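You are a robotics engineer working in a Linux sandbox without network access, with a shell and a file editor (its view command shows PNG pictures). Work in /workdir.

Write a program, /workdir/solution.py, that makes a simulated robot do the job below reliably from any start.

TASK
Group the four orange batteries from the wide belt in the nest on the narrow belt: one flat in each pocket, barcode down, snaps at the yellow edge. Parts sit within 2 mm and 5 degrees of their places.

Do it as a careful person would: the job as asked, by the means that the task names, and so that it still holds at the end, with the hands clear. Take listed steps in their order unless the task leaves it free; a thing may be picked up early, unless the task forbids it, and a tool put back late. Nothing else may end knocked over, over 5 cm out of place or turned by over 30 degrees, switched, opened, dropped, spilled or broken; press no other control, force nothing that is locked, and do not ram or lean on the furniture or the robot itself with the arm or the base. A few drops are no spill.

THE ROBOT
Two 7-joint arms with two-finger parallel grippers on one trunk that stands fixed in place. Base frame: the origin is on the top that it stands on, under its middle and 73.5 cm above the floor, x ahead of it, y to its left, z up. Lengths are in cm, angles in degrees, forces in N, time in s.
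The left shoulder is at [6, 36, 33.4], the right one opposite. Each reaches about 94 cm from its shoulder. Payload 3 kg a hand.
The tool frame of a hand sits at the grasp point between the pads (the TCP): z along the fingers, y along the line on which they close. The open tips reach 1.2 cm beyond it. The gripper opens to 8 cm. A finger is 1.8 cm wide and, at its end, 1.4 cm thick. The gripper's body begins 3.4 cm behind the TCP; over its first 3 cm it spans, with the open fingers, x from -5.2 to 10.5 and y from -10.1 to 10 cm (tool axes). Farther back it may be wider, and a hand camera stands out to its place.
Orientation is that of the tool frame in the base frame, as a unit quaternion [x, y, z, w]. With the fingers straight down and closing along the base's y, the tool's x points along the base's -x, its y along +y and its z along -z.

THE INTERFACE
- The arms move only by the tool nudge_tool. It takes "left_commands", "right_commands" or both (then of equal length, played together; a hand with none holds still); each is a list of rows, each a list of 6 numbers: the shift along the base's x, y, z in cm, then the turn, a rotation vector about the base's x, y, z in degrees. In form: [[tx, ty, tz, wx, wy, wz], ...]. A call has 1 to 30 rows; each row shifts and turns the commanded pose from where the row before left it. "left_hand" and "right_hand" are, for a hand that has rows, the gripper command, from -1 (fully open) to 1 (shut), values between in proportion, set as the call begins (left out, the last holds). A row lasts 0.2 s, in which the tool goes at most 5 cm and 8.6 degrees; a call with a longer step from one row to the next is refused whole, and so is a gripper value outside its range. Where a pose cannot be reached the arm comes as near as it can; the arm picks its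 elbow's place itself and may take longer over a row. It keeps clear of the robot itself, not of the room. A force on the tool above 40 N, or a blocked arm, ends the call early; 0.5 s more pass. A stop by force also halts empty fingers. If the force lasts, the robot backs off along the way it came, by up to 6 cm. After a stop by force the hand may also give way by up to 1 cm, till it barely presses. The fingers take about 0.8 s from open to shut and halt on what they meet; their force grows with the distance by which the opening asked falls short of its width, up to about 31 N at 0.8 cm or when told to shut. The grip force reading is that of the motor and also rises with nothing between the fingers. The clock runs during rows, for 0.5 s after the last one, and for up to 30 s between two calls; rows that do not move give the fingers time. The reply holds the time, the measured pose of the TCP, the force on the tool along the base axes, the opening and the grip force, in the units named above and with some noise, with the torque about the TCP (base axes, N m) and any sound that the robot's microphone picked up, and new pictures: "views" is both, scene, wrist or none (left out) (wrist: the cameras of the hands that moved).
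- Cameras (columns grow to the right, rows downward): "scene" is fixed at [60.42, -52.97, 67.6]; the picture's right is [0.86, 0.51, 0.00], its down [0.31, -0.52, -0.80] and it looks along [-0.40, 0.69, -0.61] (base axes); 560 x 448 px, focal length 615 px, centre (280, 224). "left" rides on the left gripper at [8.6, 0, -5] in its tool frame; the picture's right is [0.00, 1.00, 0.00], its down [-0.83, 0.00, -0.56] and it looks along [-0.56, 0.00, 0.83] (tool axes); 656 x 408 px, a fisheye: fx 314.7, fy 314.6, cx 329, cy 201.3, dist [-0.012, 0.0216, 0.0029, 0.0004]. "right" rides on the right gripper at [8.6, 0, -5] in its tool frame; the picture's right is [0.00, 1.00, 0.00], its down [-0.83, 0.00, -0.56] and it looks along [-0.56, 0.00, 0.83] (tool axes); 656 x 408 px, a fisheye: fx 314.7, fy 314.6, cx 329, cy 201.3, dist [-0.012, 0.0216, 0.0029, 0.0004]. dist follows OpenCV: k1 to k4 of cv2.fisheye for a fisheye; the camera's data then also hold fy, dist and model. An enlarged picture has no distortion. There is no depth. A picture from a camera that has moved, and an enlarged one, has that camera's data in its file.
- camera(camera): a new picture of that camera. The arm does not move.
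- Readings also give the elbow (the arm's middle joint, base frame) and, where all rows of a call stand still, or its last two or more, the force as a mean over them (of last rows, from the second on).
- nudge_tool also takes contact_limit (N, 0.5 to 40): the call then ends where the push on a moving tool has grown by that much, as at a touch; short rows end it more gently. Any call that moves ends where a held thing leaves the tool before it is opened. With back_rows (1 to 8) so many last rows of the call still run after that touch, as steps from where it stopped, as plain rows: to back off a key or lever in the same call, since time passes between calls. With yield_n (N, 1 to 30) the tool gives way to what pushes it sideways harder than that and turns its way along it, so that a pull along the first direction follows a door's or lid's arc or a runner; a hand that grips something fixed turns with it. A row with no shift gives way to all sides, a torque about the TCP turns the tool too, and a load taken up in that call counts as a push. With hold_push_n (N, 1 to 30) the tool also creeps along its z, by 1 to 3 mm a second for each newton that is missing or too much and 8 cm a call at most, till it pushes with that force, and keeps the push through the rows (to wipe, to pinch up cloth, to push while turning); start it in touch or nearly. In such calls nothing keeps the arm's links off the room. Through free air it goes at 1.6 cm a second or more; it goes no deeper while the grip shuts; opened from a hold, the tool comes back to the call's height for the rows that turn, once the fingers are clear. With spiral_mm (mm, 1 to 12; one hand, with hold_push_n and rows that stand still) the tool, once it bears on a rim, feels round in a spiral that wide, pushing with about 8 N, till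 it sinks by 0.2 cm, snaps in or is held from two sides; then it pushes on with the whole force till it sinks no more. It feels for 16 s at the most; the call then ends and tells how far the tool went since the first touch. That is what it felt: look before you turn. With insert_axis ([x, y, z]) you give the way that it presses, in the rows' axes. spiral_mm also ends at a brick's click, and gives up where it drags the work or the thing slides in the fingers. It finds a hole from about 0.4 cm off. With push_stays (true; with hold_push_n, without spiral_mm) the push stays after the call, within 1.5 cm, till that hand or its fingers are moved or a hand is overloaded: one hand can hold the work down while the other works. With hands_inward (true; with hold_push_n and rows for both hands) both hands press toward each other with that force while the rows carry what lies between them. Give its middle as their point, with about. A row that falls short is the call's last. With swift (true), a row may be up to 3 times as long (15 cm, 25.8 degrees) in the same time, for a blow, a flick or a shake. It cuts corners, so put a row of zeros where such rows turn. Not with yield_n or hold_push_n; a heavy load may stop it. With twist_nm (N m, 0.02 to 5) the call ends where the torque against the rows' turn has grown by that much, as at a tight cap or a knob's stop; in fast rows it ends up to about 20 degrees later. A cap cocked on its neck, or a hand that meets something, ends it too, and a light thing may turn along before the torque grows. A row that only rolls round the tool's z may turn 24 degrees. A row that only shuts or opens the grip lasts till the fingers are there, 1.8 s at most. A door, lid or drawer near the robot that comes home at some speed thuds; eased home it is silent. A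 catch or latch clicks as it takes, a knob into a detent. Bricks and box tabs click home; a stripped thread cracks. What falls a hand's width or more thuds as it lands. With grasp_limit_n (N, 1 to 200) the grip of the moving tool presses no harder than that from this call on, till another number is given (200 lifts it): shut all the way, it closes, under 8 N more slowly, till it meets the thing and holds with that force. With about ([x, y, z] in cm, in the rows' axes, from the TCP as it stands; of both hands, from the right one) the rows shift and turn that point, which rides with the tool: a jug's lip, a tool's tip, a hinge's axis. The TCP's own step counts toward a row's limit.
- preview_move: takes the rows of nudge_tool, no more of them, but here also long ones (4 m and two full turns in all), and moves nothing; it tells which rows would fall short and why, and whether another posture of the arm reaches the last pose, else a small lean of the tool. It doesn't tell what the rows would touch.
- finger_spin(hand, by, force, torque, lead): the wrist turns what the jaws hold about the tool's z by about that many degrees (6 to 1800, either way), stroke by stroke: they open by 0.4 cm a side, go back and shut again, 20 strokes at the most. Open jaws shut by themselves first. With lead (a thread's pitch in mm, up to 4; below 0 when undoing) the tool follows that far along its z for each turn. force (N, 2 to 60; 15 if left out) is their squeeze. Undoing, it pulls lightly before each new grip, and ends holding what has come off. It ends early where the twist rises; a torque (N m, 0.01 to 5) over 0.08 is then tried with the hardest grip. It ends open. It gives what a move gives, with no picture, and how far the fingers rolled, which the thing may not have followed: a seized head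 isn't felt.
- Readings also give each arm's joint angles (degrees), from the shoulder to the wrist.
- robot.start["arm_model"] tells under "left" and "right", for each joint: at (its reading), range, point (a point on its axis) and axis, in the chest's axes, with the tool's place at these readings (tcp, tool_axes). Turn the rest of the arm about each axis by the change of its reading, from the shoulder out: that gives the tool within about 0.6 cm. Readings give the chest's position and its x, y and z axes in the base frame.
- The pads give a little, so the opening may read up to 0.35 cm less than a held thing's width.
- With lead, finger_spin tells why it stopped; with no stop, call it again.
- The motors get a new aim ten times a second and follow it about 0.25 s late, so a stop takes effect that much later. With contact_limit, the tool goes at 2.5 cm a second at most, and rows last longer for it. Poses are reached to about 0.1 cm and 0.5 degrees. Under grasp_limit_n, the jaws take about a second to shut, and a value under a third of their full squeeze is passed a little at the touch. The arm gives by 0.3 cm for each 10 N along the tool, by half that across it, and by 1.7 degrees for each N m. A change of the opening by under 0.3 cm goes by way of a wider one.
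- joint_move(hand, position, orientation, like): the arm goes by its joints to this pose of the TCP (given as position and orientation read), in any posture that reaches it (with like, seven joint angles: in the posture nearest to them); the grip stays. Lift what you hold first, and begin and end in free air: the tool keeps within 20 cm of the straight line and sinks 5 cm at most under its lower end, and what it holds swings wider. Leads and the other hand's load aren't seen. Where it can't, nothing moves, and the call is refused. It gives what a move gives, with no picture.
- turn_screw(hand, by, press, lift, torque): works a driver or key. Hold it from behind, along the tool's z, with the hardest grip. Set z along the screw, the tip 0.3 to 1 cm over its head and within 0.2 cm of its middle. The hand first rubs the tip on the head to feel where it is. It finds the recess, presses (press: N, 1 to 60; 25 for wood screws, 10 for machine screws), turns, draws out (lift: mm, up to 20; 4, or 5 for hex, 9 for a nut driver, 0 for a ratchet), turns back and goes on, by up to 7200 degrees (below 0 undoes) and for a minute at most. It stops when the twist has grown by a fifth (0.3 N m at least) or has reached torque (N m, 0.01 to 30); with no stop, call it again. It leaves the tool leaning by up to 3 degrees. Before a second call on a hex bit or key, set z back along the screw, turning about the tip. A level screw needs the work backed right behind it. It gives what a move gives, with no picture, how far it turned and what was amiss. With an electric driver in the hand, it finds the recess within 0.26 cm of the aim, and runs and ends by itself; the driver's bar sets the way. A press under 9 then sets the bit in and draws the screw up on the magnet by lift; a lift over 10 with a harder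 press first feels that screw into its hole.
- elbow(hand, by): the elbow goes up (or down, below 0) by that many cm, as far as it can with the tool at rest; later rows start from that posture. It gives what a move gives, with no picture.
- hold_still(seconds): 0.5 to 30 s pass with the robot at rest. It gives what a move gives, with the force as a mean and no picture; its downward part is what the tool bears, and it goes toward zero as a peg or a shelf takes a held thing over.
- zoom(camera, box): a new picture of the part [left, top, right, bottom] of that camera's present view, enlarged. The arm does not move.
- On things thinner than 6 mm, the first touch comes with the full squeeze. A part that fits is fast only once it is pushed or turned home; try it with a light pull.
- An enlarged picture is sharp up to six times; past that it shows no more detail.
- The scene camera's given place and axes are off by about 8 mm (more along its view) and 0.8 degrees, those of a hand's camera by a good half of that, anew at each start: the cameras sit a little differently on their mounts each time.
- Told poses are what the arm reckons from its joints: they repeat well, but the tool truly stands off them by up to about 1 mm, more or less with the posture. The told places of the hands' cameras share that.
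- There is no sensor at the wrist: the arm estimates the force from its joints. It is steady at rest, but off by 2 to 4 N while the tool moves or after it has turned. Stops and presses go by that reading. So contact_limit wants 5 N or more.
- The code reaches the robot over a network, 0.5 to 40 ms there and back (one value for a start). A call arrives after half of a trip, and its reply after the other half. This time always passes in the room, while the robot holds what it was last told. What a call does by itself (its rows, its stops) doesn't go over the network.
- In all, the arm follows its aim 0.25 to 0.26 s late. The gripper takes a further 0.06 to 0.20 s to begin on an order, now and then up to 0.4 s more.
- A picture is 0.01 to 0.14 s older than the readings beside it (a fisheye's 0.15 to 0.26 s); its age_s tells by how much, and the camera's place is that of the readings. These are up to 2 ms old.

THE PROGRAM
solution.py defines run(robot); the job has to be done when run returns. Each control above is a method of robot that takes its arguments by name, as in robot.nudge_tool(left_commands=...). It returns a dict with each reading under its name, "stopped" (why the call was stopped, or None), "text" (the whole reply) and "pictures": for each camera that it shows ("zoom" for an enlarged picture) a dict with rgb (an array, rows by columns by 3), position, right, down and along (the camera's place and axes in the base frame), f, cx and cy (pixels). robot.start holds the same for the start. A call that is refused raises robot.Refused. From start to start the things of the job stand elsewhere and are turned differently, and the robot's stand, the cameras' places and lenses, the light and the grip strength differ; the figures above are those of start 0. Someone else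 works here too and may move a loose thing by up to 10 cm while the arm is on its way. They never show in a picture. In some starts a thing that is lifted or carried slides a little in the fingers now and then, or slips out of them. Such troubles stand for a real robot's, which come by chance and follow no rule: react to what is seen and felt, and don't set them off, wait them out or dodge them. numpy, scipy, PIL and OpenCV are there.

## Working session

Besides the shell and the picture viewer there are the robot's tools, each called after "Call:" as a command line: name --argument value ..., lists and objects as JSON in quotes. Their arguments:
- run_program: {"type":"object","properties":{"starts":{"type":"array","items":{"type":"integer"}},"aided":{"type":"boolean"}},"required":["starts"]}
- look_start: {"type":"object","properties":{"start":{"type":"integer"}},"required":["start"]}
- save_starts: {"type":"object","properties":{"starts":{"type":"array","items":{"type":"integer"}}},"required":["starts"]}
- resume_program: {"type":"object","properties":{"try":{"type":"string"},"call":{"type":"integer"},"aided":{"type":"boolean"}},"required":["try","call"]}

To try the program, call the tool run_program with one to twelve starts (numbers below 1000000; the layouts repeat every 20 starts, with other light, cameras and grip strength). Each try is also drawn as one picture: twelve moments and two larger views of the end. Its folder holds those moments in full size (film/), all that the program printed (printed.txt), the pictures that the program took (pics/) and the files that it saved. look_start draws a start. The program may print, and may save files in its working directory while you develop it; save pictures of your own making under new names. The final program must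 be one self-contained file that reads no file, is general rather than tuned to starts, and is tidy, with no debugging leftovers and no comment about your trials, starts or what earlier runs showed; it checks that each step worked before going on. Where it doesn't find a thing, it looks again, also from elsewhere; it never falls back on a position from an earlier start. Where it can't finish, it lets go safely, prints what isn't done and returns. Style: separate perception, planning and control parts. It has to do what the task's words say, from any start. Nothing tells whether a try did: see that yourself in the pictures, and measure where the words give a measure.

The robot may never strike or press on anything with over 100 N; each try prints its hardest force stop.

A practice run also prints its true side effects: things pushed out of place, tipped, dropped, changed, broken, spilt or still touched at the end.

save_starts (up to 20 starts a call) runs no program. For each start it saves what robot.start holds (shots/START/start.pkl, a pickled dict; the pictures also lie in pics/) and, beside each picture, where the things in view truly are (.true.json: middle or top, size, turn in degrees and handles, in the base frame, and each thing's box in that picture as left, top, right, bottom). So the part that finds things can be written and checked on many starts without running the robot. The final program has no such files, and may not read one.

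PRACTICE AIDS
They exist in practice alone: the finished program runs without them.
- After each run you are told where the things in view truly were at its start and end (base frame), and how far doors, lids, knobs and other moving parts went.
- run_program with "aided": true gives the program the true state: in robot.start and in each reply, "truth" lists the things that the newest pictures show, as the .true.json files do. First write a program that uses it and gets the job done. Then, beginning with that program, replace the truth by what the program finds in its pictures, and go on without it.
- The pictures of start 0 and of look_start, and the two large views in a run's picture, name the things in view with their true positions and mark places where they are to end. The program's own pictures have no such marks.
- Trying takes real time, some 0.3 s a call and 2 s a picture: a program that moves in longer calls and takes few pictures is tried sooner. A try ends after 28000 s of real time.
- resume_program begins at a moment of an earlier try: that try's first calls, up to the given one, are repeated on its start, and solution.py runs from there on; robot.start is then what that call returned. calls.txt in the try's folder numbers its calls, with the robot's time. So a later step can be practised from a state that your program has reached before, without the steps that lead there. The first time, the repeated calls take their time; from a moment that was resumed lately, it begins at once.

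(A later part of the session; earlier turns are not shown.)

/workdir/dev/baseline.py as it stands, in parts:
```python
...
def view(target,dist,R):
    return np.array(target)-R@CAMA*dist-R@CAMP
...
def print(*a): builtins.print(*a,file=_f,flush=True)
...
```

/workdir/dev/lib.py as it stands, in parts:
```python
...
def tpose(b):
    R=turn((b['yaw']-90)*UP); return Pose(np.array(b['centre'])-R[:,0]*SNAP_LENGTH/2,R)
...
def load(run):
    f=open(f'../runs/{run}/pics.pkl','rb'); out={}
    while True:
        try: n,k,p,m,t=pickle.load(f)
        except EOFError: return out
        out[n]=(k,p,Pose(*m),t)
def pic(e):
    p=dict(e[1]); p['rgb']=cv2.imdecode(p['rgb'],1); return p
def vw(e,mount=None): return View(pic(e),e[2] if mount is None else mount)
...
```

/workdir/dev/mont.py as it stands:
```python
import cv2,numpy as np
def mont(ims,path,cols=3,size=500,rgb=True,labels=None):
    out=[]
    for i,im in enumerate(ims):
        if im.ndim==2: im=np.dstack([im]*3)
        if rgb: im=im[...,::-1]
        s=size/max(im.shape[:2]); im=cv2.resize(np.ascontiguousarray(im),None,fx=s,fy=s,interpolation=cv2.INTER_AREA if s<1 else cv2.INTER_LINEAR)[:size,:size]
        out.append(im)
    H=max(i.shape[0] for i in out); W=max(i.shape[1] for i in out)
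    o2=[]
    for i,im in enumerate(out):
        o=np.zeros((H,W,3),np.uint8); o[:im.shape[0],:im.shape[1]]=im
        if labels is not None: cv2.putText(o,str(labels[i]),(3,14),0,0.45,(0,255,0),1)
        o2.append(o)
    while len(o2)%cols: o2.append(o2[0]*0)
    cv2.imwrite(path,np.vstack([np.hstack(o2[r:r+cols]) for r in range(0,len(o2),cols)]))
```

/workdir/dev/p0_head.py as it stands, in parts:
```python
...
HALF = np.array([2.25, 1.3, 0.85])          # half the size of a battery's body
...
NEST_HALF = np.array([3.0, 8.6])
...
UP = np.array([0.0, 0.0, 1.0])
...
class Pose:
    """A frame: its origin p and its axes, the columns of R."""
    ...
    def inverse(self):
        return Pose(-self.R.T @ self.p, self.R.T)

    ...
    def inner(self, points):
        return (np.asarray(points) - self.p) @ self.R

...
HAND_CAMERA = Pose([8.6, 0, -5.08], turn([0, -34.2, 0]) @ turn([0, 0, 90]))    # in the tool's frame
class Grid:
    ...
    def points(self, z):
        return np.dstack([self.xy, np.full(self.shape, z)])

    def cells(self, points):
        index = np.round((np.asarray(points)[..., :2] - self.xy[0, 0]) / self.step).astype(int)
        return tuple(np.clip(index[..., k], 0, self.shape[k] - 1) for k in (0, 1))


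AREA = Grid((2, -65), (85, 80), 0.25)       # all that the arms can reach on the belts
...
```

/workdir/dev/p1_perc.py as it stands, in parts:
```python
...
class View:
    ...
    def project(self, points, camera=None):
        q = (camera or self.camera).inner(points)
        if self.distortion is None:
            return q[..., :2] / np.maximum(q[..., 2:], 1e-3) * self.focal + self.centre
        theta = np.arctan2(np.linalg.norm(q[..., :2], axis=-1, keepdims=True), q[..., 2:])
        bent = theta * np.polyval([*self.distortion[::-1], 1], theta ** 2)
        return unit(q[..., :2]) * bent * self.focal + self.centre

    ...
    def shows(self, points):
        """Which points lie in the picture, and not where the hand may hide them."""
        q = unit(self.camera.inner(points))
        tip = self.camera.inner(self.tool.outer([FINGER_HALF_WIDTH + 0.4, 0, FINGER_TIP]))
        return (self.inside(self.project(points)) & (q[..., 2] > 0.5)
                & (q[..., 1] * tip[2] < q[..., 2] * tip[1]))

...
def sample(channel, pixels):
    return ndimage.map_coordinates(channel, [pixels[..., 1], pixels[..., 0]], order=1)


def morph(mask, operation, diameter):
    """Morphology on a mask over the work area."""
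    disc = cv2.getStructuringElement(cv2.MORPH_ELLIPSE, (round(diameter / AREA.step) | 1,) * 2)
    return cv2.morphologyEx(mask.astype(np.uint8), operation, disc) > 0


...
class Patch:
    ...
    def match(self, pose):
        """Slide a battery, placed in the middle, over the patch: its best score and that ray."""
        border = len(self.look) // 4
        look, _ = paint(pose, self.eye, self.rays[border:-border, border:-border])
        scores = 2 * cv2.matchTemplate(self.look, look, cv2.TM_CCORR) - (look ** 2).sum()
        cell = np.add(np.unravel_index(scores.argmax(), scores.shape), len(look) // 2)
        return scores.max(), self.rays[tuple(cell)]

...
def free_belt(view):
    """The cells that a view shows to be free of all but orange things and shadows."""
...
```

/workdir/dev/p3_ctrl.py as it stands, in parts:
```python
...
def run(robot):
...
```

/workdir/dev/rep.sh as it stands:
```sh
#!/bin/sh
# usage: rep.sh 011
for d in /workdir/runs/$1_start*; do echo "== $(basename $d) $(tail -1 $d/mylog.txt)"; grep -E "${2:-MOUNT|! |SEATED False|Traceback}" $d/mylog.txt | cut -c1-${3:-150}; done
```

```bash
cd /workdir/dev; ./rep.sh 012 "MOUNT None|! |SEATED False|Traceback|nest.*None"
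```

```text
== 012_start21  156  179.6  END cpu 22.179575008
== 012_start23  180  216.6  END cpu 23.087943963
  45   63.2  ! pick Setback('a battery is no longer where it was')
== 012_start24  155  182.9  END cpu 21.08589357
== 012_start25  183  218.1  END cpu 24.199085728
  41   59.3  ! approach Setback('the fingers have no room beside a battery')
  80  104.8  ! pick Setback('a battery is no longer where it was')
== 012_start26  239  265.3  END cpu 32.160055481
  50   67.8   ! carry Setback('a battery slipped out of the fingers')
  50   67.8  ! insert Setback('a battery slipped out of the fingers')
 101  121.3   ! carry Setback('a battery slipped out of the fingers')
 101  121.3  ! insert Setback('a battery slipped out of the fingers')
 125  147.6   ! carry Setback('a battery slipped out of the fingers')
 125  147.6  ! insert Setback('a battery slipped out of the fingers')
 179  204.4  ! insert Setback('no battery shows between the fingers')
 195  218.4  ! approach Setback('a battery lies otherwise than before')
== 012_start27  188  226.9  END cpu 32.935162603
  49   72.0   ! carry Setback('a battery slipped out of the fingers')
  49   72.0  ! insert Setback('a battery slipped out of the fingers')
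  87  111.9  ! approach Setback('the fingers have no room beside a battery')
== 012_start28  183  199.9  END cpu 23.448211186
  78   92.9   ! carry Setback('a battery slipped out of the fingers')
  78   92.9  ! insert Setback('a battery slipped out of the fingers')
== 012_start29  184  213.4  END cpu 25.937196497
 110  137.3   ! carry Setback('a battery slipped out of the fingers')
 110  137.3  ! insert Setback('a battery slipped out of the fingers')
== 012_start30  176  203.9  END cpu 26.62039661
  70   95.5  ! pick Setback('a battery is no longer where it was')
 135  163.3  ! approach Setback('a battery lies otherwise than before')
== 012_start31  218  237.5  END cpu 29.510935416
  51   70.7   ! carry Setback('a battery slipped out of the fingers')
  51   70.7  ! insert Setback('a battery slipped out of the fingers')
 153  175.2   ! carry Setback('a battery slipped out of the fingers')
 153  175.2  ! insert Setback('a battery slipped out of the fingers')
 175  197.7   ! carry Setback('a battery slipped out of the fingers')
 175  197.7  ! insert Setback('a battery slipped out of the fingers')
== 012_start32  174  203.7  END cpu 26.860484065
  43   61.3  ! pick Setback('a battery is no longer where it was')
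== 012_start34  199  237.2  END cpu 25.775673911
  95  115.6  ! approach Setback('the fingers have no room beside a battery')
 155  184.9  ! approach Setback('the fingers have no room beside a battery')
```

```bash
cd /workdir/dev; cat > t_nest.py <<'E'
from lib import *
import sys,os
for d in sorted(glob.glob(f'../runs/{sys.argv[1]}_start*')):
    L=load(os.path.basename(d)); last=None; out=[]; dark={}; moved={}
    for n,e in L.items():
        for b in e[3] or []:
            if 'nest' in b['name']:
                s=(*b['centre'][:2],b['yaw'])
                if s!=last: out.append(f"{n}:{s}")
                last=s
    print(os.path.basename(d),*out)
E
python t_nest.py 012; python t_nest.py 011
```

```text
012_start21 5:(63.8, 9.5, 90.0)
012_start23 5:(58.8, 9.5, 90.0) 137:(58.8, 9.4, 90.0)
012_start24 3:(53.8, -0.5, 90.0) 143:(53.8, -0.4, 90.0)
012_start25 3:(63.8, -10.5, 90.0) 112:(63.8, -10.4, 90.0) 144:(63.8, -10.3, 90.0)
012_start26 4:(63.8, 4.5, 90.0)
012_start27 3:(63.8, 4.5, 90.0)
012_start28 5:(63.8, 4.5, 90.0)
012_start29 3:(63.8, -5.5, 90.0) 143:(63.8, -5.4, 90.0)
012_start30 3:(53.8, -0.5, 90.0)
012_start31 3:(63.8, -5.5, 90.0) 109:(63.8, -5.4, 90.0)
012_start32 7:(48.8, 4.5, 90.0) 103:(48.8, 4.6, 90.0)
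012_start34 3:(58.8, -5.5, 90.0)
011_start0 4:(53.8, -0.5, 90.0)
011_start13 7:(48.8, 9.5, 90.0) 87:(48.8, 9.6, 90.0)
011_start16 6:(53.8, 9.5, 90.0)
011_start2 6:(53.8, 9.5, 90.0)
```

```bash
cd /workdir/dev; awk '($1>=107 && $1<=118) || ($1>=135 && $1<=144)' ../runs/012_start25/mylog.txt | sed -E 's/track_nest \[<.*->/nest/' | cut -c1-200;  awk '($1>=132 && $1<=143)' ../runs/012_start24/mylog.txt | sed -E 's/track_nest \[<.*->/nest/' | cut -c1-200
```

```text
 107  131.8   nudge l 5 [-0.   -0.01  7.89  0.    0.    0.  ] at [63.43, -8.38, 11.02] miss [ 0.01 -0.01  0.02] w 2.93 F [0.8, 0.2, -1.2] 
 107  131.8   > inspect [2]
 108  133.2     nudge l 4 [-0.   -0.01  2.98  0.    0.    0.  ] at [63.47, -8.37, 13.95] miss [ 0.04  0.02 -0.05] w 2.93 F [-0.1, -0.2, -2.4] 
 111  137.6     nudge l 1 [-0.05  0.03 -1.82 -0.2   0.01  0.09] at [60.05, -8.89, 12.19] miss [-0.04  0.03 -0.01] w 2.93 F [-3.4, 0.7, -6.2] 
 111  137.6    travel [<[60.09 -8.92 12.2 ] yaw 10.0 z[ 0.5   0.   -0.87]>] -> True 0.0s
 112  137.6    nest <[ 63.79 -10.33   0.  ] yaw 0.2 z[0. 0. 1.]> 0.2s
 112  137.6    SEATED True 2 [-0.02 -0.03  0.09] [ 0.64 -1.19  0.06] 1.0 0.83
 112  137.6  choose_grip [] -> [<[ 39.9  -10.81   0.85] yaw 108.9 z[-0. -0.  1.]>, Grip(['left', 10.0, -3.0, 1.0, 1.0, 0.0, 1.0] open 4.2 at [-0.   0.   1.2])] 0.2s
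 112  137.6  > approach [<[ 39.9  -10.81   0.85] yaw 108.9 z[-0. -0.  1.]>, Grip(['left', 10.0, -3.0, 1.0, 1.0, 0.0, 1.0] open 4.2 at [-0.   0.   1.2])]
 113  139.9    nudge l 4 [-0.    0.01  1.81  0.    0.    0.  ] at [60.08, -8.84, 14.04] miss [0.03 0.04 0.04] w 2.93 F [-2.7, -0.2, -7.5] 
 116  143.9    nudge l 1 [ 0.06  0.01 -2.45  0.04  0.25 -0.2 ] at [39.96, -10.81, 11.58] miss [ 0.06 -0.    0.03] w 2.93 F [-1.6, -0.3, -4.5] 
 116  143.9   travel [<[ 39.9  -10.81  11.55] yaw -71.1 z[-0. -0. -1.]>] -> True 0.0s
 117  144.8   nudge l 1 [0 0 0 0 0 0] at [39.95, -10.8, 11.56] miss [-0.01  0.01 -0.02] w 4.23 F [-1.7, -0.4, -4.2] 
 135  165.6   HELD 5.5 hold [ 0.15 -0.03  1.15] 0.4 err [-0.09 -0.07  1.03] [-0.12  0.02 -0.05] 0.9
 135  165.6   nest <[ 63.71 -10.37   0.  ] yaw 0.1 z[0. 0. 1.]> 0.2s
 136  169.2   nudge l 11 [ 0.    0.07 -1.53  0.12 -0.02  0.05] at [63.68, -12.45, 3.12] miss [0.04 0.04 0.52] w 2.55 F [-0.3, -0.5, 2.0] stopped in row 11 (left hand): the force on the tool changed by
 137  169.2   HELD 3.3 hold [ 0.17 -0.05  1.15] 0.4 err [-0.04  0.07  0.02] [ 0.08 -0.36 -0.02] 0.87
 138  170.8   nudge l 1 [0 0 0 0 0 0] at [63.58, -12.41, 3.11] miss [-0.1   0.04 -0.01] w 2.93 F [-0.3, 0.0, -1.4] 
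 139  172.3   nudge l 5 [ 0.   -0.    7.89  0.    0.    0.  ] at [63.62, -12.45, 10.97] miss [ 0.04 -0.04 -0.03] w 2.93 F [0.0, -0.4, -2.8] 
 139  172.3   > inspect [1]
 140  173.7     nudge l 4 [ 0.   -0.    3.03  0.    0.    0.  ] at [63.6, -12.47, 14.06] miss [-0.02 -0.02  0.06] w 2.93 F [-1.5, 0.6, -1.6] 
 143  178.0     nudge l 1 [-0.03  0.03 -1.81 -0.15  0.12  0.34] at [60.08, -13.01, 12.18] miss [-0.02  0.07 -0.02] w 2.93 F [-1.0, -0.1, -5.4] 
 143  178.0    travel [<[ 60.1  -13.08  12.2 ] yaw 10.0 z[ 0.5   0.   -0.87]>] -> True 0.0s
 144  178.0    nest <[ 63.71 -10.28   0.  ] yaw 0.2 z[0. 0. 1.]> 0.2s
 144  178.0    SEATED True 1 [-0.02  0.06  0.12] [ 0.47 -0.89  0.15] 1.0 0.8
 144  178.0  choose_grip [] -> [<[38.63 21.32  0.85] yaw 73.2 z[-0. -0.  1.]>, Grip(['left', 10.0, 5.0, 1.0, -1.0, 0.0, 1.0] open 4.2 at [-0.  -0.   1.2])] 0.1s
 144  178.0  > approach [<[38.63 21.32  0.85] yaw 73.2 z[-0. -0.  1.]>, Grip(['left', 10.0, 5.0, 1.0, -1.0, 0.0, 1.0] open 4.2 at [-0.  -0.   1.2])]
 133  162.7    nudge r 16 [ 27.62 -24.55  -0.05   0.02  -0.04  94.27] at [53.85, -6.69, 5.13] miss [ 0.1  -0.02 -0.04] w 2.55 F [1.0, 2.6, -0.3] 
 134  162.7   HELD 5.5 hold [0.01 0.02 1.1 ] -0.4 err [ 0.17 -0.08  2.08] [ 0.16 -0.22 -0.26] 0.89
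 134  162.7   nest <[53.77 -0.39  0.  ] yaw 0.3 z[0. 0. 1.]> 0.1s
 135  164.5   nudge r 3 [-0.27  0.02 -1.08 -0.16  0.22  0.77] at [53.53, -6.68, 4.12] miss [-0.05 -0.01  0.07] w 2.55 F [0.1, -1.0, 2.8] 
 136  164.5   HELD 5.5 hold [-0.04 -0.    1.14] -0.5 err [-0.07  0.01  1.03] [-0.28 -0.26  0.33] 0.91
 136  164.5   nest <[53.78 -0.4   0.  ] yaw 0.4 z[0. 0. 1.]> 0.1s
 137  168.0   nudge r 11 [ 0.03 -0.02 -1.53  0.28  0.26 -0.25] at [53.55, -6.65, 3.08] miss [-0.01  0.05  0.49] w 2.55 F [-2.3, 0.4, -1.4] stopped in row 11 (right hand): the force on the tool changed
 138  168.0   HELD 3.3 hold [-0.03  0.02  1.12] -0.4 err [-0.09  0.03  0.01] [ 0.12 -0.19  0.17] 0.89
 139  169.6   nudge r 1 [0 0 0 0 0 0] at [53.55, -6.65, 3.06] miss [ 0.    0.   -0.02] w 2.95 F [-2.5, 1.4, -2.7] 
 140  171.1   nudge r 5 [ 0.   -0.    7.94  0.    0.    0.  ] at [53.47, -6.7, 11.01] miss [-0.08 -0.05  0.01] w 2.95 F [1.2, 0.1, -1.4] 
 140  171.1   > inspect [0]
 142  172.7     nudge r 5 [ -3.31  -0.01   1.19   0.06 -30.11  -0.  ] at [50.21, -6.64, 12.29] miss [0.05 0.07 0.09] w 2.95 F [0.7, 0.4, -1.4] 
 142  172.7    travel [<[50.16 -6.71 12.2 ] yaw 0.1 z[ 0.5   0.   -0.87]>] -> True 0.0s
 143  172.7    nest <[53.85 -0.34  0.  ] yaw 0.3 z[0. 0. 1.]> 0.2s
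 143  172.7    SEATED True 0 [-0.04  0.07  0.09] [ 0.81 -1.62  0.06] 1.0 0.74
 143  172.7  > inspect [0]
 143  172.7   travel [<[50.21 -6.64 12.2 ] yaw 0.1 z[ 0.5   0.   -0.87]>] -> True 0.0s
```

```bash
cd /workdir/dev; cat > t_jit.py <<'E'
from lib import *
import re,os
D=[];M=[];rel=[]
for d in sorted(glob.glob('../runs/012_start*')):
    L=load(os.path.basename(d)); at={}
    for l in open(d+'/mylog.txt'):
        m=re.match(r'\s*(\d+)\s+\S+\s+nudge (\w) (\d+) \[(.*?)\] at \[(.*?)\] miss \[(.*?)\] w (\S+) F \[.*?\](.*)',l)
        if m: at[int(m[1])]=(np.array(eval(m[5])),np.array(m[6].split(),float),np.array(m[4].split(),float),m[8].strip(),float(m[7]))
    for n,e in L.items():
        if n-1 in at:
            p=e[1]; told=Pose(p['position'],Rotation.from_matrix(np.column_stack([p['right'],p['down'],p['along']])).as_matrix()); t=told@HAND_CAMERA.inverse()
            D.append(t.R.T@(t.p-at[n-1][0]))
    ks=sorted(at)
    for a,b in zip(ks,ks[1:]):
        if not at[a][3] and not at[b][3] and b-a<=2 and np.abs(at[a][1]).max()<.3 and np.abs(at[b][1]).max()<.3: M.append(np.r_[at[a][1],at[b][1],np.abs(at[a][2]).sum()>0,np.abs(at[b][2]).sum()>0])
D=np.array(D);M=np.array(M)
print('pic tool - reading',D.mean(0)*10,D.std(0)*10,'mm')
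for fa,fb in ((1,1),(1,0),(0,1)):
    m=M[(M[:,6]==fa)&(M[:,7]==fb)]; print(fa,fb,len(m),m[:,:6].std(0)*10,[round(np.corrcoef(m[:,k],m[:,k+3])[0,1],2) for k in range(3)])
E
python t_jit.py
```

```text
pic tool - reading [ 0.2   0.05 -0.09] [0.46 0.52 0.32] mm
1 1 267 [0.49 0.52 0.49 0.45 0.43 0.53] [np.float64(-0.44), np.float64(-0.47), np.float64(-0.53)]
1 0 126 [0.44 0.41 0.48 0.22 0.21 0.31] [np.float64(-0.21), np.float64(-0.41), np.float64(-0.44)]
0 1 115 [0.42 0.36 0.21 0.42 0.42 0.38] [np.float64(-0.27), np.float64(-0.07), np.float64(-0.33)]
```

```bash
cd /workdir/dev; awk '($1>=176 && $1<=197)' ../runs/012_start26/mylog.txt | sed -E 's/track_nest \[<.*->/nest/' | cut -c1-180; for s in 25 27 30 34; do grep -B12 -A3 "! approach" ../runs/012_start$s/mylog.txt | grep -E "choose|locate_b|! " | cut -c1-170; done; python - <<'E'
from lib import *
ims=[];lab=[]
for r,ns in ((26,[179]),(30,[135]),(25,[40]),(27,[86]),(34,[94,154])):
    L=load(f'012_start{r}')
    for n in ns: ims.append(pic(L[n])['rgb']); lab.append((r,n))
mont(ims,'/tmp/m.png',3,560,labels=lab)
E
```

```text
 176  203.1   nudge r 3 [ 0.09 -0.06 -1.01  0.12  0.17 -0.33] at [63.59, -1.75, 4.08] miss [-0.01  0.1   0.05] w 2.53 F [-0.7, -0.2, -0.6] 
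 177  203.1   HELD 5.5 hold [-0.    0.01  1.07] 0.1 err [-0.01  0.1   1.06] [ 0.22 -0.35  0.41] 0.86
 177  203.1   nest <[63.84  4.44  0.  ] yaw -0.5 z[0. 0. 1.]> 0.1s
 178  204.4   nudge r 1 [-0.03 -0.1  -0.06 -0.22  0.35 -0.45] at [63.57, -1.89, 4.06] miss [ 0.01 -0.04  0.04] w 1.99 F [-0.6, -0.1, 0.4] 
 179  204.4  ! insert Setback('no battery shows between the fingers')
 179  204.4  > recover []
 180  205.7   nudge r 3 [0 0 0 0 0 0] at [63.56, -1.89, 4.05] miss [-0.01  0.   -0.01] w 0.0 F [-1.4, -0.5, 1.2] stopped in row 1 (right hand): the held thing left the tool; the co
 181  207.2   nudge r 5 [0.   0.   6.95 0.   0.   0.  ] at [63.56, -1.85, 10.99] miss [-0.    0.04 -0.01] w 0.0 F [-1.5, 0.0, 1.6] 
 181  207.2   > look_around []
 183  208.4    nudge r 3 [-1.56  0.01  6.43  0.12 14.66 -0.  ] at [61.95, -1.85, 17.37] miss [-0.05 -0.01 -0.05] w 0.0 F [-1.4, -2.3, 1.2] 
 184  208.4    orange_spots [] -> [[64.02 -1.81  1.3 ]] 0.0s
 185  208.4    locate_battery [[64.02 -1.81  1.3 ]] -> <[63.53 -1.88  2.2 ] yaw -0.4 z[-0.03  0.    1.  ]> 0.4s
 185  208.4    orange_spots [] -> [] 0.0s
 185  208.4  > inspect [0]
 187  211.1    nudge r 3 [ 5.2  -0.04 -5.17  0.07 15.18  0.01] at [67.16, -1.87, 12.33] miss [0.01 0.02 0.13] w 0.0 F [-1.0, -1.4, 0.5] 
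 187  211.1   travel [<[67.15 -1.89 12.2 ] yaw 179.5 z[ 0.5   0.   -0.87]>] -> True 0.0s
 188  211.1   nest <[63.76  4.48  0.  ] yaw -0.3 z[0. 0. 1.]> 0.2s
 188  211.1   SEATED True 0 [-0.01  0.01  0.15] [ 1.07  1.58 -0.12] 1.0 0.76
 188  211.1  choose_grip [] -> [<[41.11 -3.36  0.94] yaw -80.0 z[ 0.48 -0.    0.88]>, Grip(['right', 10.0, -1.0, 1.0, -1.0, 25.0, 1.0] open 4.2 at [0.45 0.   1.43])] 0.2s
 188  211.1  > approach [<[41.11 -3.36  0.94] yaw -80.0 z[ 0.48 -0.    0.88]>, Grip(['right', 10.0, -1.0, 1.0, -1.0, 25.0, 1.0] open 4.2 at [0.45 0.   1.43])]
 189  213.4    nudge r 4 [0.   0.01 1.67 0.   0.   0.  ] at [67.16, -1.94, 13.96] miss [-0.   -0.08 -0.04] w 0.0 F [-1.4, -1.8, 1.5] 
 192  217.2    nudge r 1 [-0.03 -0.02 -2.71  0.17 -0.03 -0.07] at [40.62, -0.32, 11.35] miss [0.02 0.04 0.05] w 0.0 F [-0.2, 0.3, 2.9] 
 192  217.2   travel [<[40.6  -0.36 11.3 ] yaw -80.0 z[ 0.42  0.   -0.91]>] -> True 0.0s
 193  218.4   nudge r 1 [0 0 0 0 0 0] at [40.6, -0.38, 11.31] miss [-0.02 -0.06 -0.04] w 4.21 F [0.7, 1.5, 2.0] 
 195  218.4   locate_battery [[41.11 -3.36  0.94]] -> <[41.19 -3.13  0.85] yaw -80.4 z[-0.  0.  1.]> 0.4s
 195  218.4  ! approach Setback('a battery lies otherwise than before')
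 195  218.4  > recover []
 195  218.4  choose_grip [] -> [<[41.19 -3.13  0.85] yaw -80.4 z[-0.  0.  1.]>, Grip(['left', 10.0, -1.0, 1.0, 1.0, 0.0, 1.0] open 4.2 at [-0.   0.   1.2])] 0.1s
 196  221.3  nudge r 4 [-0.   -0.    2.69  0.    0.    0.  ] at [40.56, -0.43, 13.95] miss [-0.04 -0.05 -0.05] w 4.21 F [0.0, 0.3, 1.7] 
 197  223.8  travel [<[ 56. -46.  30.] yaw 180.0 z[-0.  0. -1.]>] -> True 0.0s
 197  223.8  > approach [<[41.19 -3.13  0.85] yaw -80.4 z[-0.  0.  1.]>, Grip(['left', 10.0, -1.0, 1.0, 1.0, 0.0, 1.0] open 4.2 at [-0.   0.   1.2])]
  33   50.3   locate_battery [[ 37.08 -19.54   1.3 ]] -> <[ 37.18 -19.63   0.85] yaw -167.2 z[-0. -0.  1.]> 0.5s
  34   50.3   locate_battery [[38.48 21.24  1.3 ]] -> <[38.63 21.32  0.85] yaw 73.2 z[-0. -0.  1.]> 0.5s
  35   50.3   locate_battery [[ 39.79 -10.99   1.3 ]] -> <[ 39.98 -10.82   0.85] yaw 108.9 z[-0. -0.  1.]> 0.4s
  35   50.3  choose_grip [] -> [<[ 39.98 -10.82   0.85] yaw 108.9 z[-0. -0.  1.]>, Grip(['left', 10.0, -3.0, 1.0, -1.0, 0.0, 1.0] open 4.2 at [-0.   0.   1.2])] 0.4s
  41   59.3   locate_battery [[ 39.98 -10.82   0.85]] -> <[ 39.9  -10.81   0.85] yaw 108.9 z[-0. -0.  1.]> 0.4s
  41   59.3  ! approach Setback('the fingers have no room beside a battery')
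  41   59.3  choose_grip [] -> [<[ 37.18 -19.63   0.85] yaw -167.2 z[-0. -0.  1.]>, Grip(['left', 9.0, -5.0, 1.0, 1.0, 0.0, 1.0] open 4.2 at [-0.  -0.   1.2])] 0.6s
  80  102.0  choose_grip [] -> [<[33.34 10.07  0.5 ] yaw -47.0 z[-0.18 -0.03  0.98]>, Grip(['left', 8.0, 3.0, 1.0, -1.0, 0.0, 1.0] open 4.2 at [-0.22  0.    1.18])] 0.8s
  87  111.9   locate_battery [[33.34 10.07  0.5 ]] -> <[33.47 10.03  0.85] yaw -46.4 z[0. 0. 1.]> 0.4s
  87  111.9  ! approach Setback('the fingers have no room beside a battery')
  87  111.9  choose_grip [] -> [<[36.42 22.82  0.85] yaw -106.3 z[0. 0. 1.]>, Grip(['right', 9.0, 6.0, 1.0, 1.0, 0.0, 1.0] open 4.2 at [0.  0.  1.2])] 0.7s
 128  156.4  choose_grip [] -> [<[29.82  2.14  0.46] yaw -51.6 z[-0.13 -0.26  0.96]>, Grip(['right', 7.0, 1.0, 1.0, 1.0, 0.0, 1.0] open 3.3 at [-0.16  0.    1.19])] 0.4s
 135  163.3   locate_battery [[29.82  2.14  0.46]] -> <[29.99  2.33  0.85] yaw -49.6 z[0. 0. 1.]> 0.4s
 135  163.3  ! approach Setback('a battery lies otherwise than before')
 135  163.3  choose_grip [] -> [<[29.99  2.33  0.85] yaw -49.6 z[0. 0. 1.]>, Grip(['right', 7.0, 1.0, 1.0, -1.0, 0.0, 1.0] open 3.3 at [-1.  -0.   1.2])] 0.3s
  88  106.6  choose_grip [] -> [<[ 28.99 -21.41   0.85] yaw 123.9 z[-0. -0.  1.]>, Grip(['left', 7.0, -5.0, 1.0, 1.0, 0.0, 1.0] open 4.2 at [-0.   0.   1.2])] 0.2s
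  95  115.6   locate_battery [[ 28.99 -21.41   0.85]] -> <[ 28.95 -21.42   0.85] yaw 124.1 z[0. 0. 1.]> 0.4s
  95  115.6  ! approach Setback('the fingers have no room beside a battery')
  95  115.6  choose_grip [] -> [<[25.8  16.13  0.85] yaw 36.4 z[ 0. -0.  1.]>, Grip(['right', 6.0, 4.0, 1.0, 1.0, 0.0, 1.0] open 4.2 at [0.  0.  1.2])] 0.4s
 149  178.9   locate_battery [[50.53 -1.91  1.3 ]] -> <[50.45 -1.99  0.85] yaw 123.9 z[ 0. -0.  1.]> 0.4s
 149  178.9  choose_grip [] -> [<[50.45 -1.99  0.85] yaw 123.9 z[ 0. -0.  1.]>, Grip(['left', 13.0, -0.0, 1.0, -1.0, 0.0, 1.0] open 4.2 at [ 0.  -0.   1.2])] 0.2s
 155  184.9   locate_battery [[50.45 -1.99  0.85]] -> <[50.5  -1.98  0.85] yaw 123.9 z[ 0. -0.  1.]> 0.4s
 155  184.9  ! approach Setback('the fingers have no room beside a battery')
 155  184.9  choose_grip [] -> [<[50.5  -1.98  0.85] yaw 123.9 z[ 0. -0.  1.]>, Grip(['left', 13.0, -0.0, 1.0, 1.0, -10.0, 1.0] open 4.2 at [0.88 0.   1.34])] 0.4s
```

View /tmp/m.png

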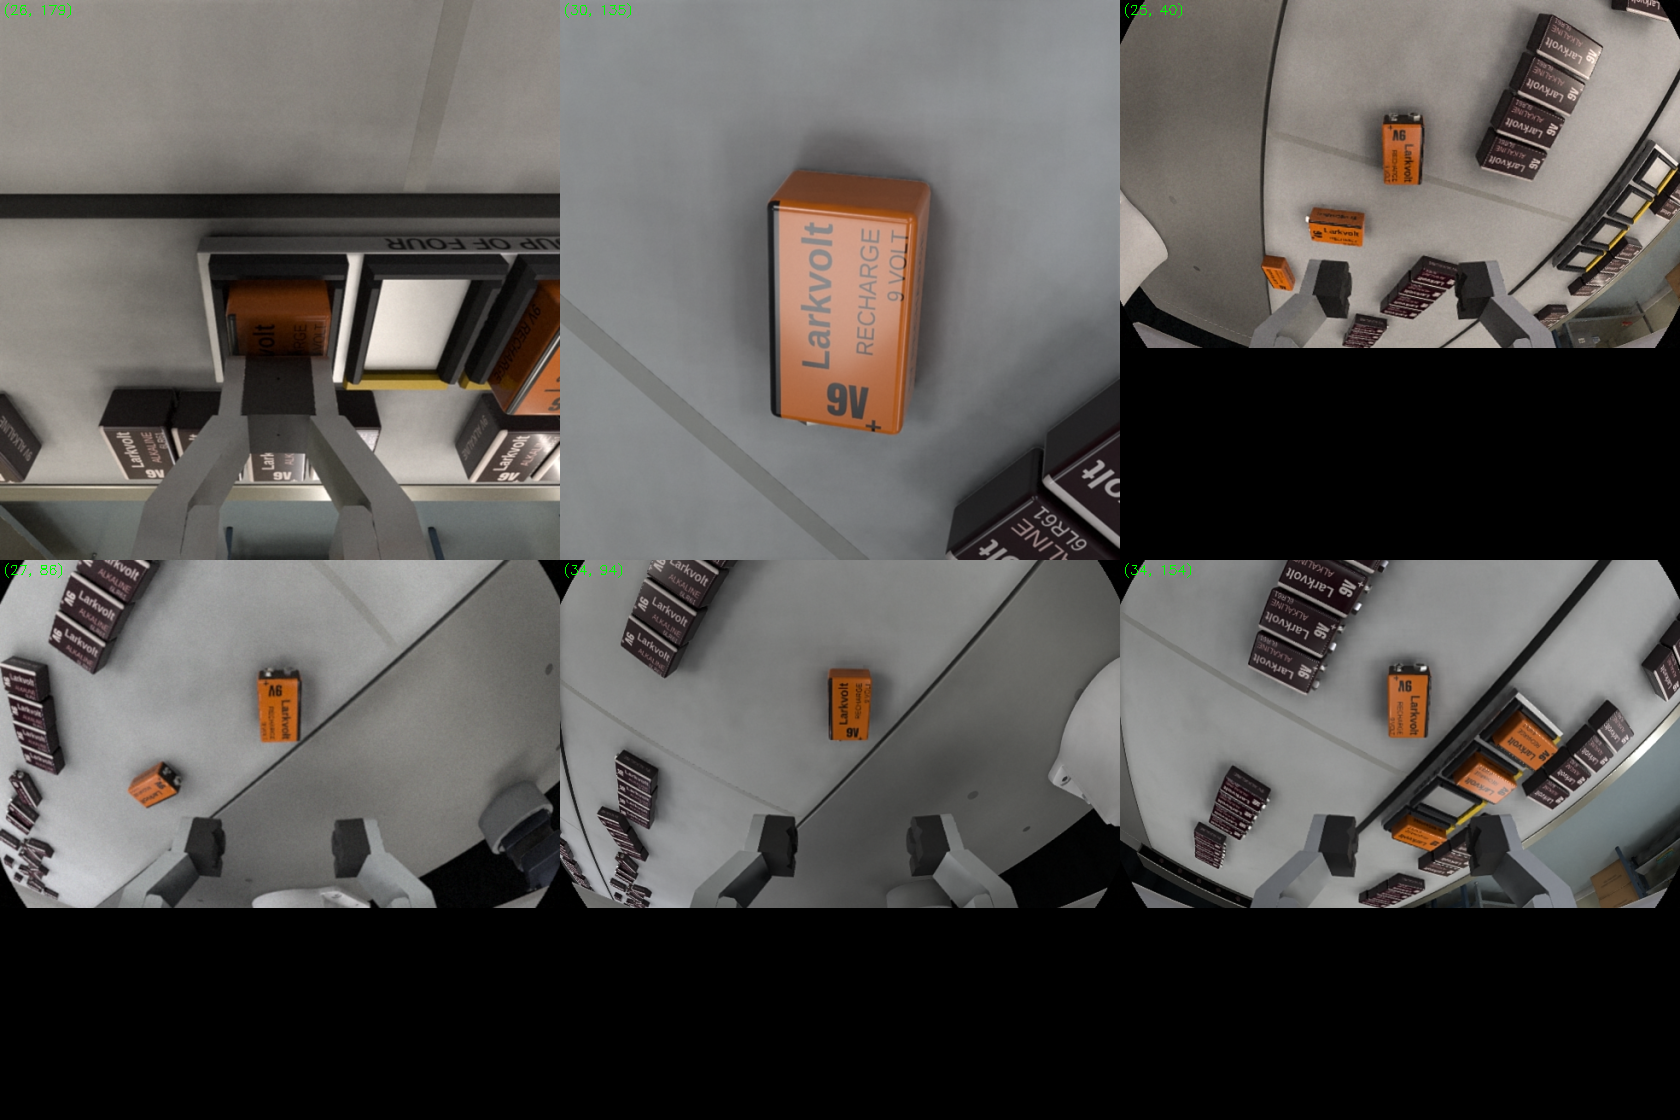

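```bash
cd /workdir/dev; cat > t_map.py <<'E'
from lib import *
import sys,os
from multiprocessing import Pool
def stats(view):
    taken = np.ones(AREA.shape, bool)
    for z in (0, 2 * HALF[2]):
        pixels = view.project(AREA.points(z))
        light = np.log(sample(view.light, pixels) + 10)
        busy = ndimage.morphological_gradient(light, 3) > 0.15
        other = ~morph(sample(view.purity, pixels) > 0.2, cv2.MORPH_DILATE, 1.7)
        busy = morph(morph(busy&other, cv2.MORPH_CLOSE, 2.2), cv2.MORPH_OPEN, 2.2)
        taken &= morph(busy, cv2.MORPH_ERODE, 0.7)
    printed = ndimage.grey_closing(light, 5) - ndimage.grey_opening(light, 5) > 0.15
    corner = np.sqrt(np.abs(cv2.cornerMinEigenVal(light.astype(np.float32),5)))
    labels, count = ndimage.label(taken)
    return labels,count,printed,corner
def one(run):
    real=[];false=[]
    L=load(run)
    dark={}
    for n,e in L.items():
        for b in e[3] or []:
            if 'block' in b['name'] or 'nest' in b['name']: dark[tuple(np.round(b['centre'][:2]))]=b
            if 'nest' in b['name']: nx=b['centre'][0]
    T=np.zeros(AREA.shape,bool)
    for b in dark.values():
        T|=np.all(np.abs(tpose(b).inner(AREA.points(0))[...,:2])<(HALF[:2] if 'block' in b['name'] else NEST_HALF),axis=-1)
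    for n,e in L.items():
        if 'box' in e[0]: continue
        v=vw(e); labels,count,printed,corner=stats(v); pts=AREA.points(0)
        dist=np.linalg.norm(pts-v.camera.p,axis=-1)**2/v.camera.p[2]
        shown=morph(v.shows(pts)&v.shows(pts+2*UP),cv2.MORPH_ERODE,2)&(dist<80)
        for k in range(1,count+1):
            m=labels==k; c=AREA.xy[m].mean(0)
            if shown[m].mean()<.5 or c[0]<13 or c[0]>nx+11: continue
            (real if T[m].mean()>.3 else false).append((round(float(np.median(corner[m])),3),round(printed[m].mean(),2),run[-7:],n,m.sum()/16,(c-[nx,0]).round().tolist(),round(dist[m].mean())))
    return real,false
with Pool(4) as p: R=p.map(one,[os.path.basename(d) for a in sys.argv[1:] for d in glob.glob(f'../runs/{a}_start*')])
real=sum([r[0] for r in R],[]);false=sum([r[1] for r in R],[])
print(len(real),len(false))
for r in sorted(real)[:8]: print('real',*r)
print(np.percentile([r[0] for r in real],[1,5,25,50,75])*100,np.percentile([r[0] for r in false],[25,50,75,90,95])*100)
for r in sorted(false)[::-1][:45:2]: print('false',*r)
for r in false:
    if (r[2][-2:],r[3]) in (('25',40),('27',86),('34',94),('34',154)): print('**',*r)
E
nproc; python t_map.py 011 012
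```

```text
2
314 40
real 0.039 0.83 start26 184 14.8125 [-3.0, 2.0] 27
real 0.05 0.77 _start2 158 38.625 [-3.0, 10.0] 43
real 0.057 0.48 start24 29 16.125 [-14.0, 33.0] 56
real 0.057 0.61 start16 174 12.0 [-4.0, 11.0] 26
real 0.059 0.51 start32 49 63.25 [-14.0, 45.0] 74
real 0.059 0.61 start32 30 18.8125 [-15.0, 38.0] 64
real 0.062 0.51 start16 29 14.625 [-15.0, 43.0] 69
real 0.063 0.59 _start0 30 16.4375 [-15.0, 33.0] 57
[ 5.73  7.5  10.4  13.95 16.4 ] [1.68 2.6  5.4  8.28 9.94]
false 0.308 0.85 start26 194 0.8125 [5.0, 2.0] 59
false 0.099 0.56 start29 99 6.1875 [-26.0, -60.0] 70
false 0.081 0.56 start26 184 2.25 [-4.0, -4.0] 26
false 0.075 0.66 start34 31 40.75 [-14.0, 37.0] 63
false 0.065 0.48 _start0 30 39.125 [-14.0, 43.0] 70
false 0.053 0.0 start13 96 0.0625 [-15.0, 38.0] 40
false 0.041 0.25 start27 124 1.5 [-33.0, 8.0] 20
false 0.037 0.34 start34 94 2.0 [-32.0, -23.0] 21
false 0.033 0.0 start34 40 0.4375 [-33.0, -19.0] 39
false 0.027 0.82 start27 86 0.6875 [-33.0, 8.0] 21
false 0.026 0.0 _start0 123 0.0625 [-15.0, 28.0] 55
false 0.025 0.19 _start2 140 5.3125 [-33.0, 52.0] 18
false 0.024 0.86 start26 184 3.125 [-4.0, 9.0] 31
false 0.022 0.09 start32 110 2.6875 [-34.0, 36.0] 42
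false 0.017 1.0 _start0 39 0.0625 [-33.0, -20.0] 27
false 0.016 0.26 start32 47 3.875 [-33.0, -0.0] 26
false 0.014 0.0 start32 49 9.5625 [-34.0, 36.0] 74
false 0.013 0.2 start29 99 24.9375 [-35.0, -29.0] 18
false 0.01 0.24 start13 123 22.5 [-35.0, 39.0] 37
false 0.007 0.0 start34 40 0.1875 [-15.0, 8.0] 41
** 0.037 0.34 start34 94 2.0 [-32.0, -23.0] 21
** 0.027 0.82 start27 86 0.6875 [-33.0, 8.0] 21
```

```bash
cd /workdir/dev; cat > t_map2.py <<'E'
from lib import *
def new(view):
    taken = np.ones(AREA.shape, bool)
    for z in (0, 2 * HALF[2]):
        pixels = view.project(AREA.points(z))
        light = np.log(sample(view.light, pixels) + 10)
        other = ~morph(sample(view.purity, pixels) > 0.2, cv2.MORPH_DILATE, 1.7)
        busy = other & (ndimage.morphological_gradient(light, 3) > 0.15)
        busy = morph(morph(busy, cv2.MORPH_CLOSE, 2.2), cv2.MORPH_OPEN, 2.2)
        taken &= morph(busy, cv2.MORPH_ERODE, 0.7)
    corner=np.sqrt(np.abs(cv2.cornerMinEigenVal(light.astype(np.float32),5)))
    printed = morph(other&(corner>.043),cv2.MORPH_CLOSE,2.2)
    printed = morph(morph(printed,cv2.MORPH_OPEN,1.2),cv2.MORPH_DILATE,1)
    return ~(taken&printed),corner
if __name__=='__main__':
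  ims=[]
  for run,n,c in (('012_start25',40,(42,-15)),('012_start34',154,(50,-2)),('012_start34',94,(32,-22)),('012_start24',29,(38,28))):
    L=load(run); v=vw(L[n]); p=pic(L[n])
    px=v.project(AREA.points(1.7)).astype(np.float32)
    top=cv2.remap(p['rgb'],px[...,0],px[...,1],cv2.INTER_LINEAR)
    shown=morph(v.shows(AREA.points(0)) & v.shows(AREA.points(2)), cv2.MORPH_ERODE, 2)
    f2,corner=new(v); row=[top,np.dstack([np.clip(corner*1500,0,255).astype(np.uint8)]*3)]
    for free in (free_belt(v),f2):
        o=top.copy(); o[~free]=o[~free]//2+np.array([0,0,127],np.uint8); o[~shown]//=3; row.append(o)
    i,j=AREA.cells(np.array(c)); r=60
    for im in row: ims.append(im[max(0,i-r):i+r,max(0,j-r):j+r])
  mont(ims,'/tmp/m.png',4,360)
E
python t_map2.py
```

```text
(no output)
```

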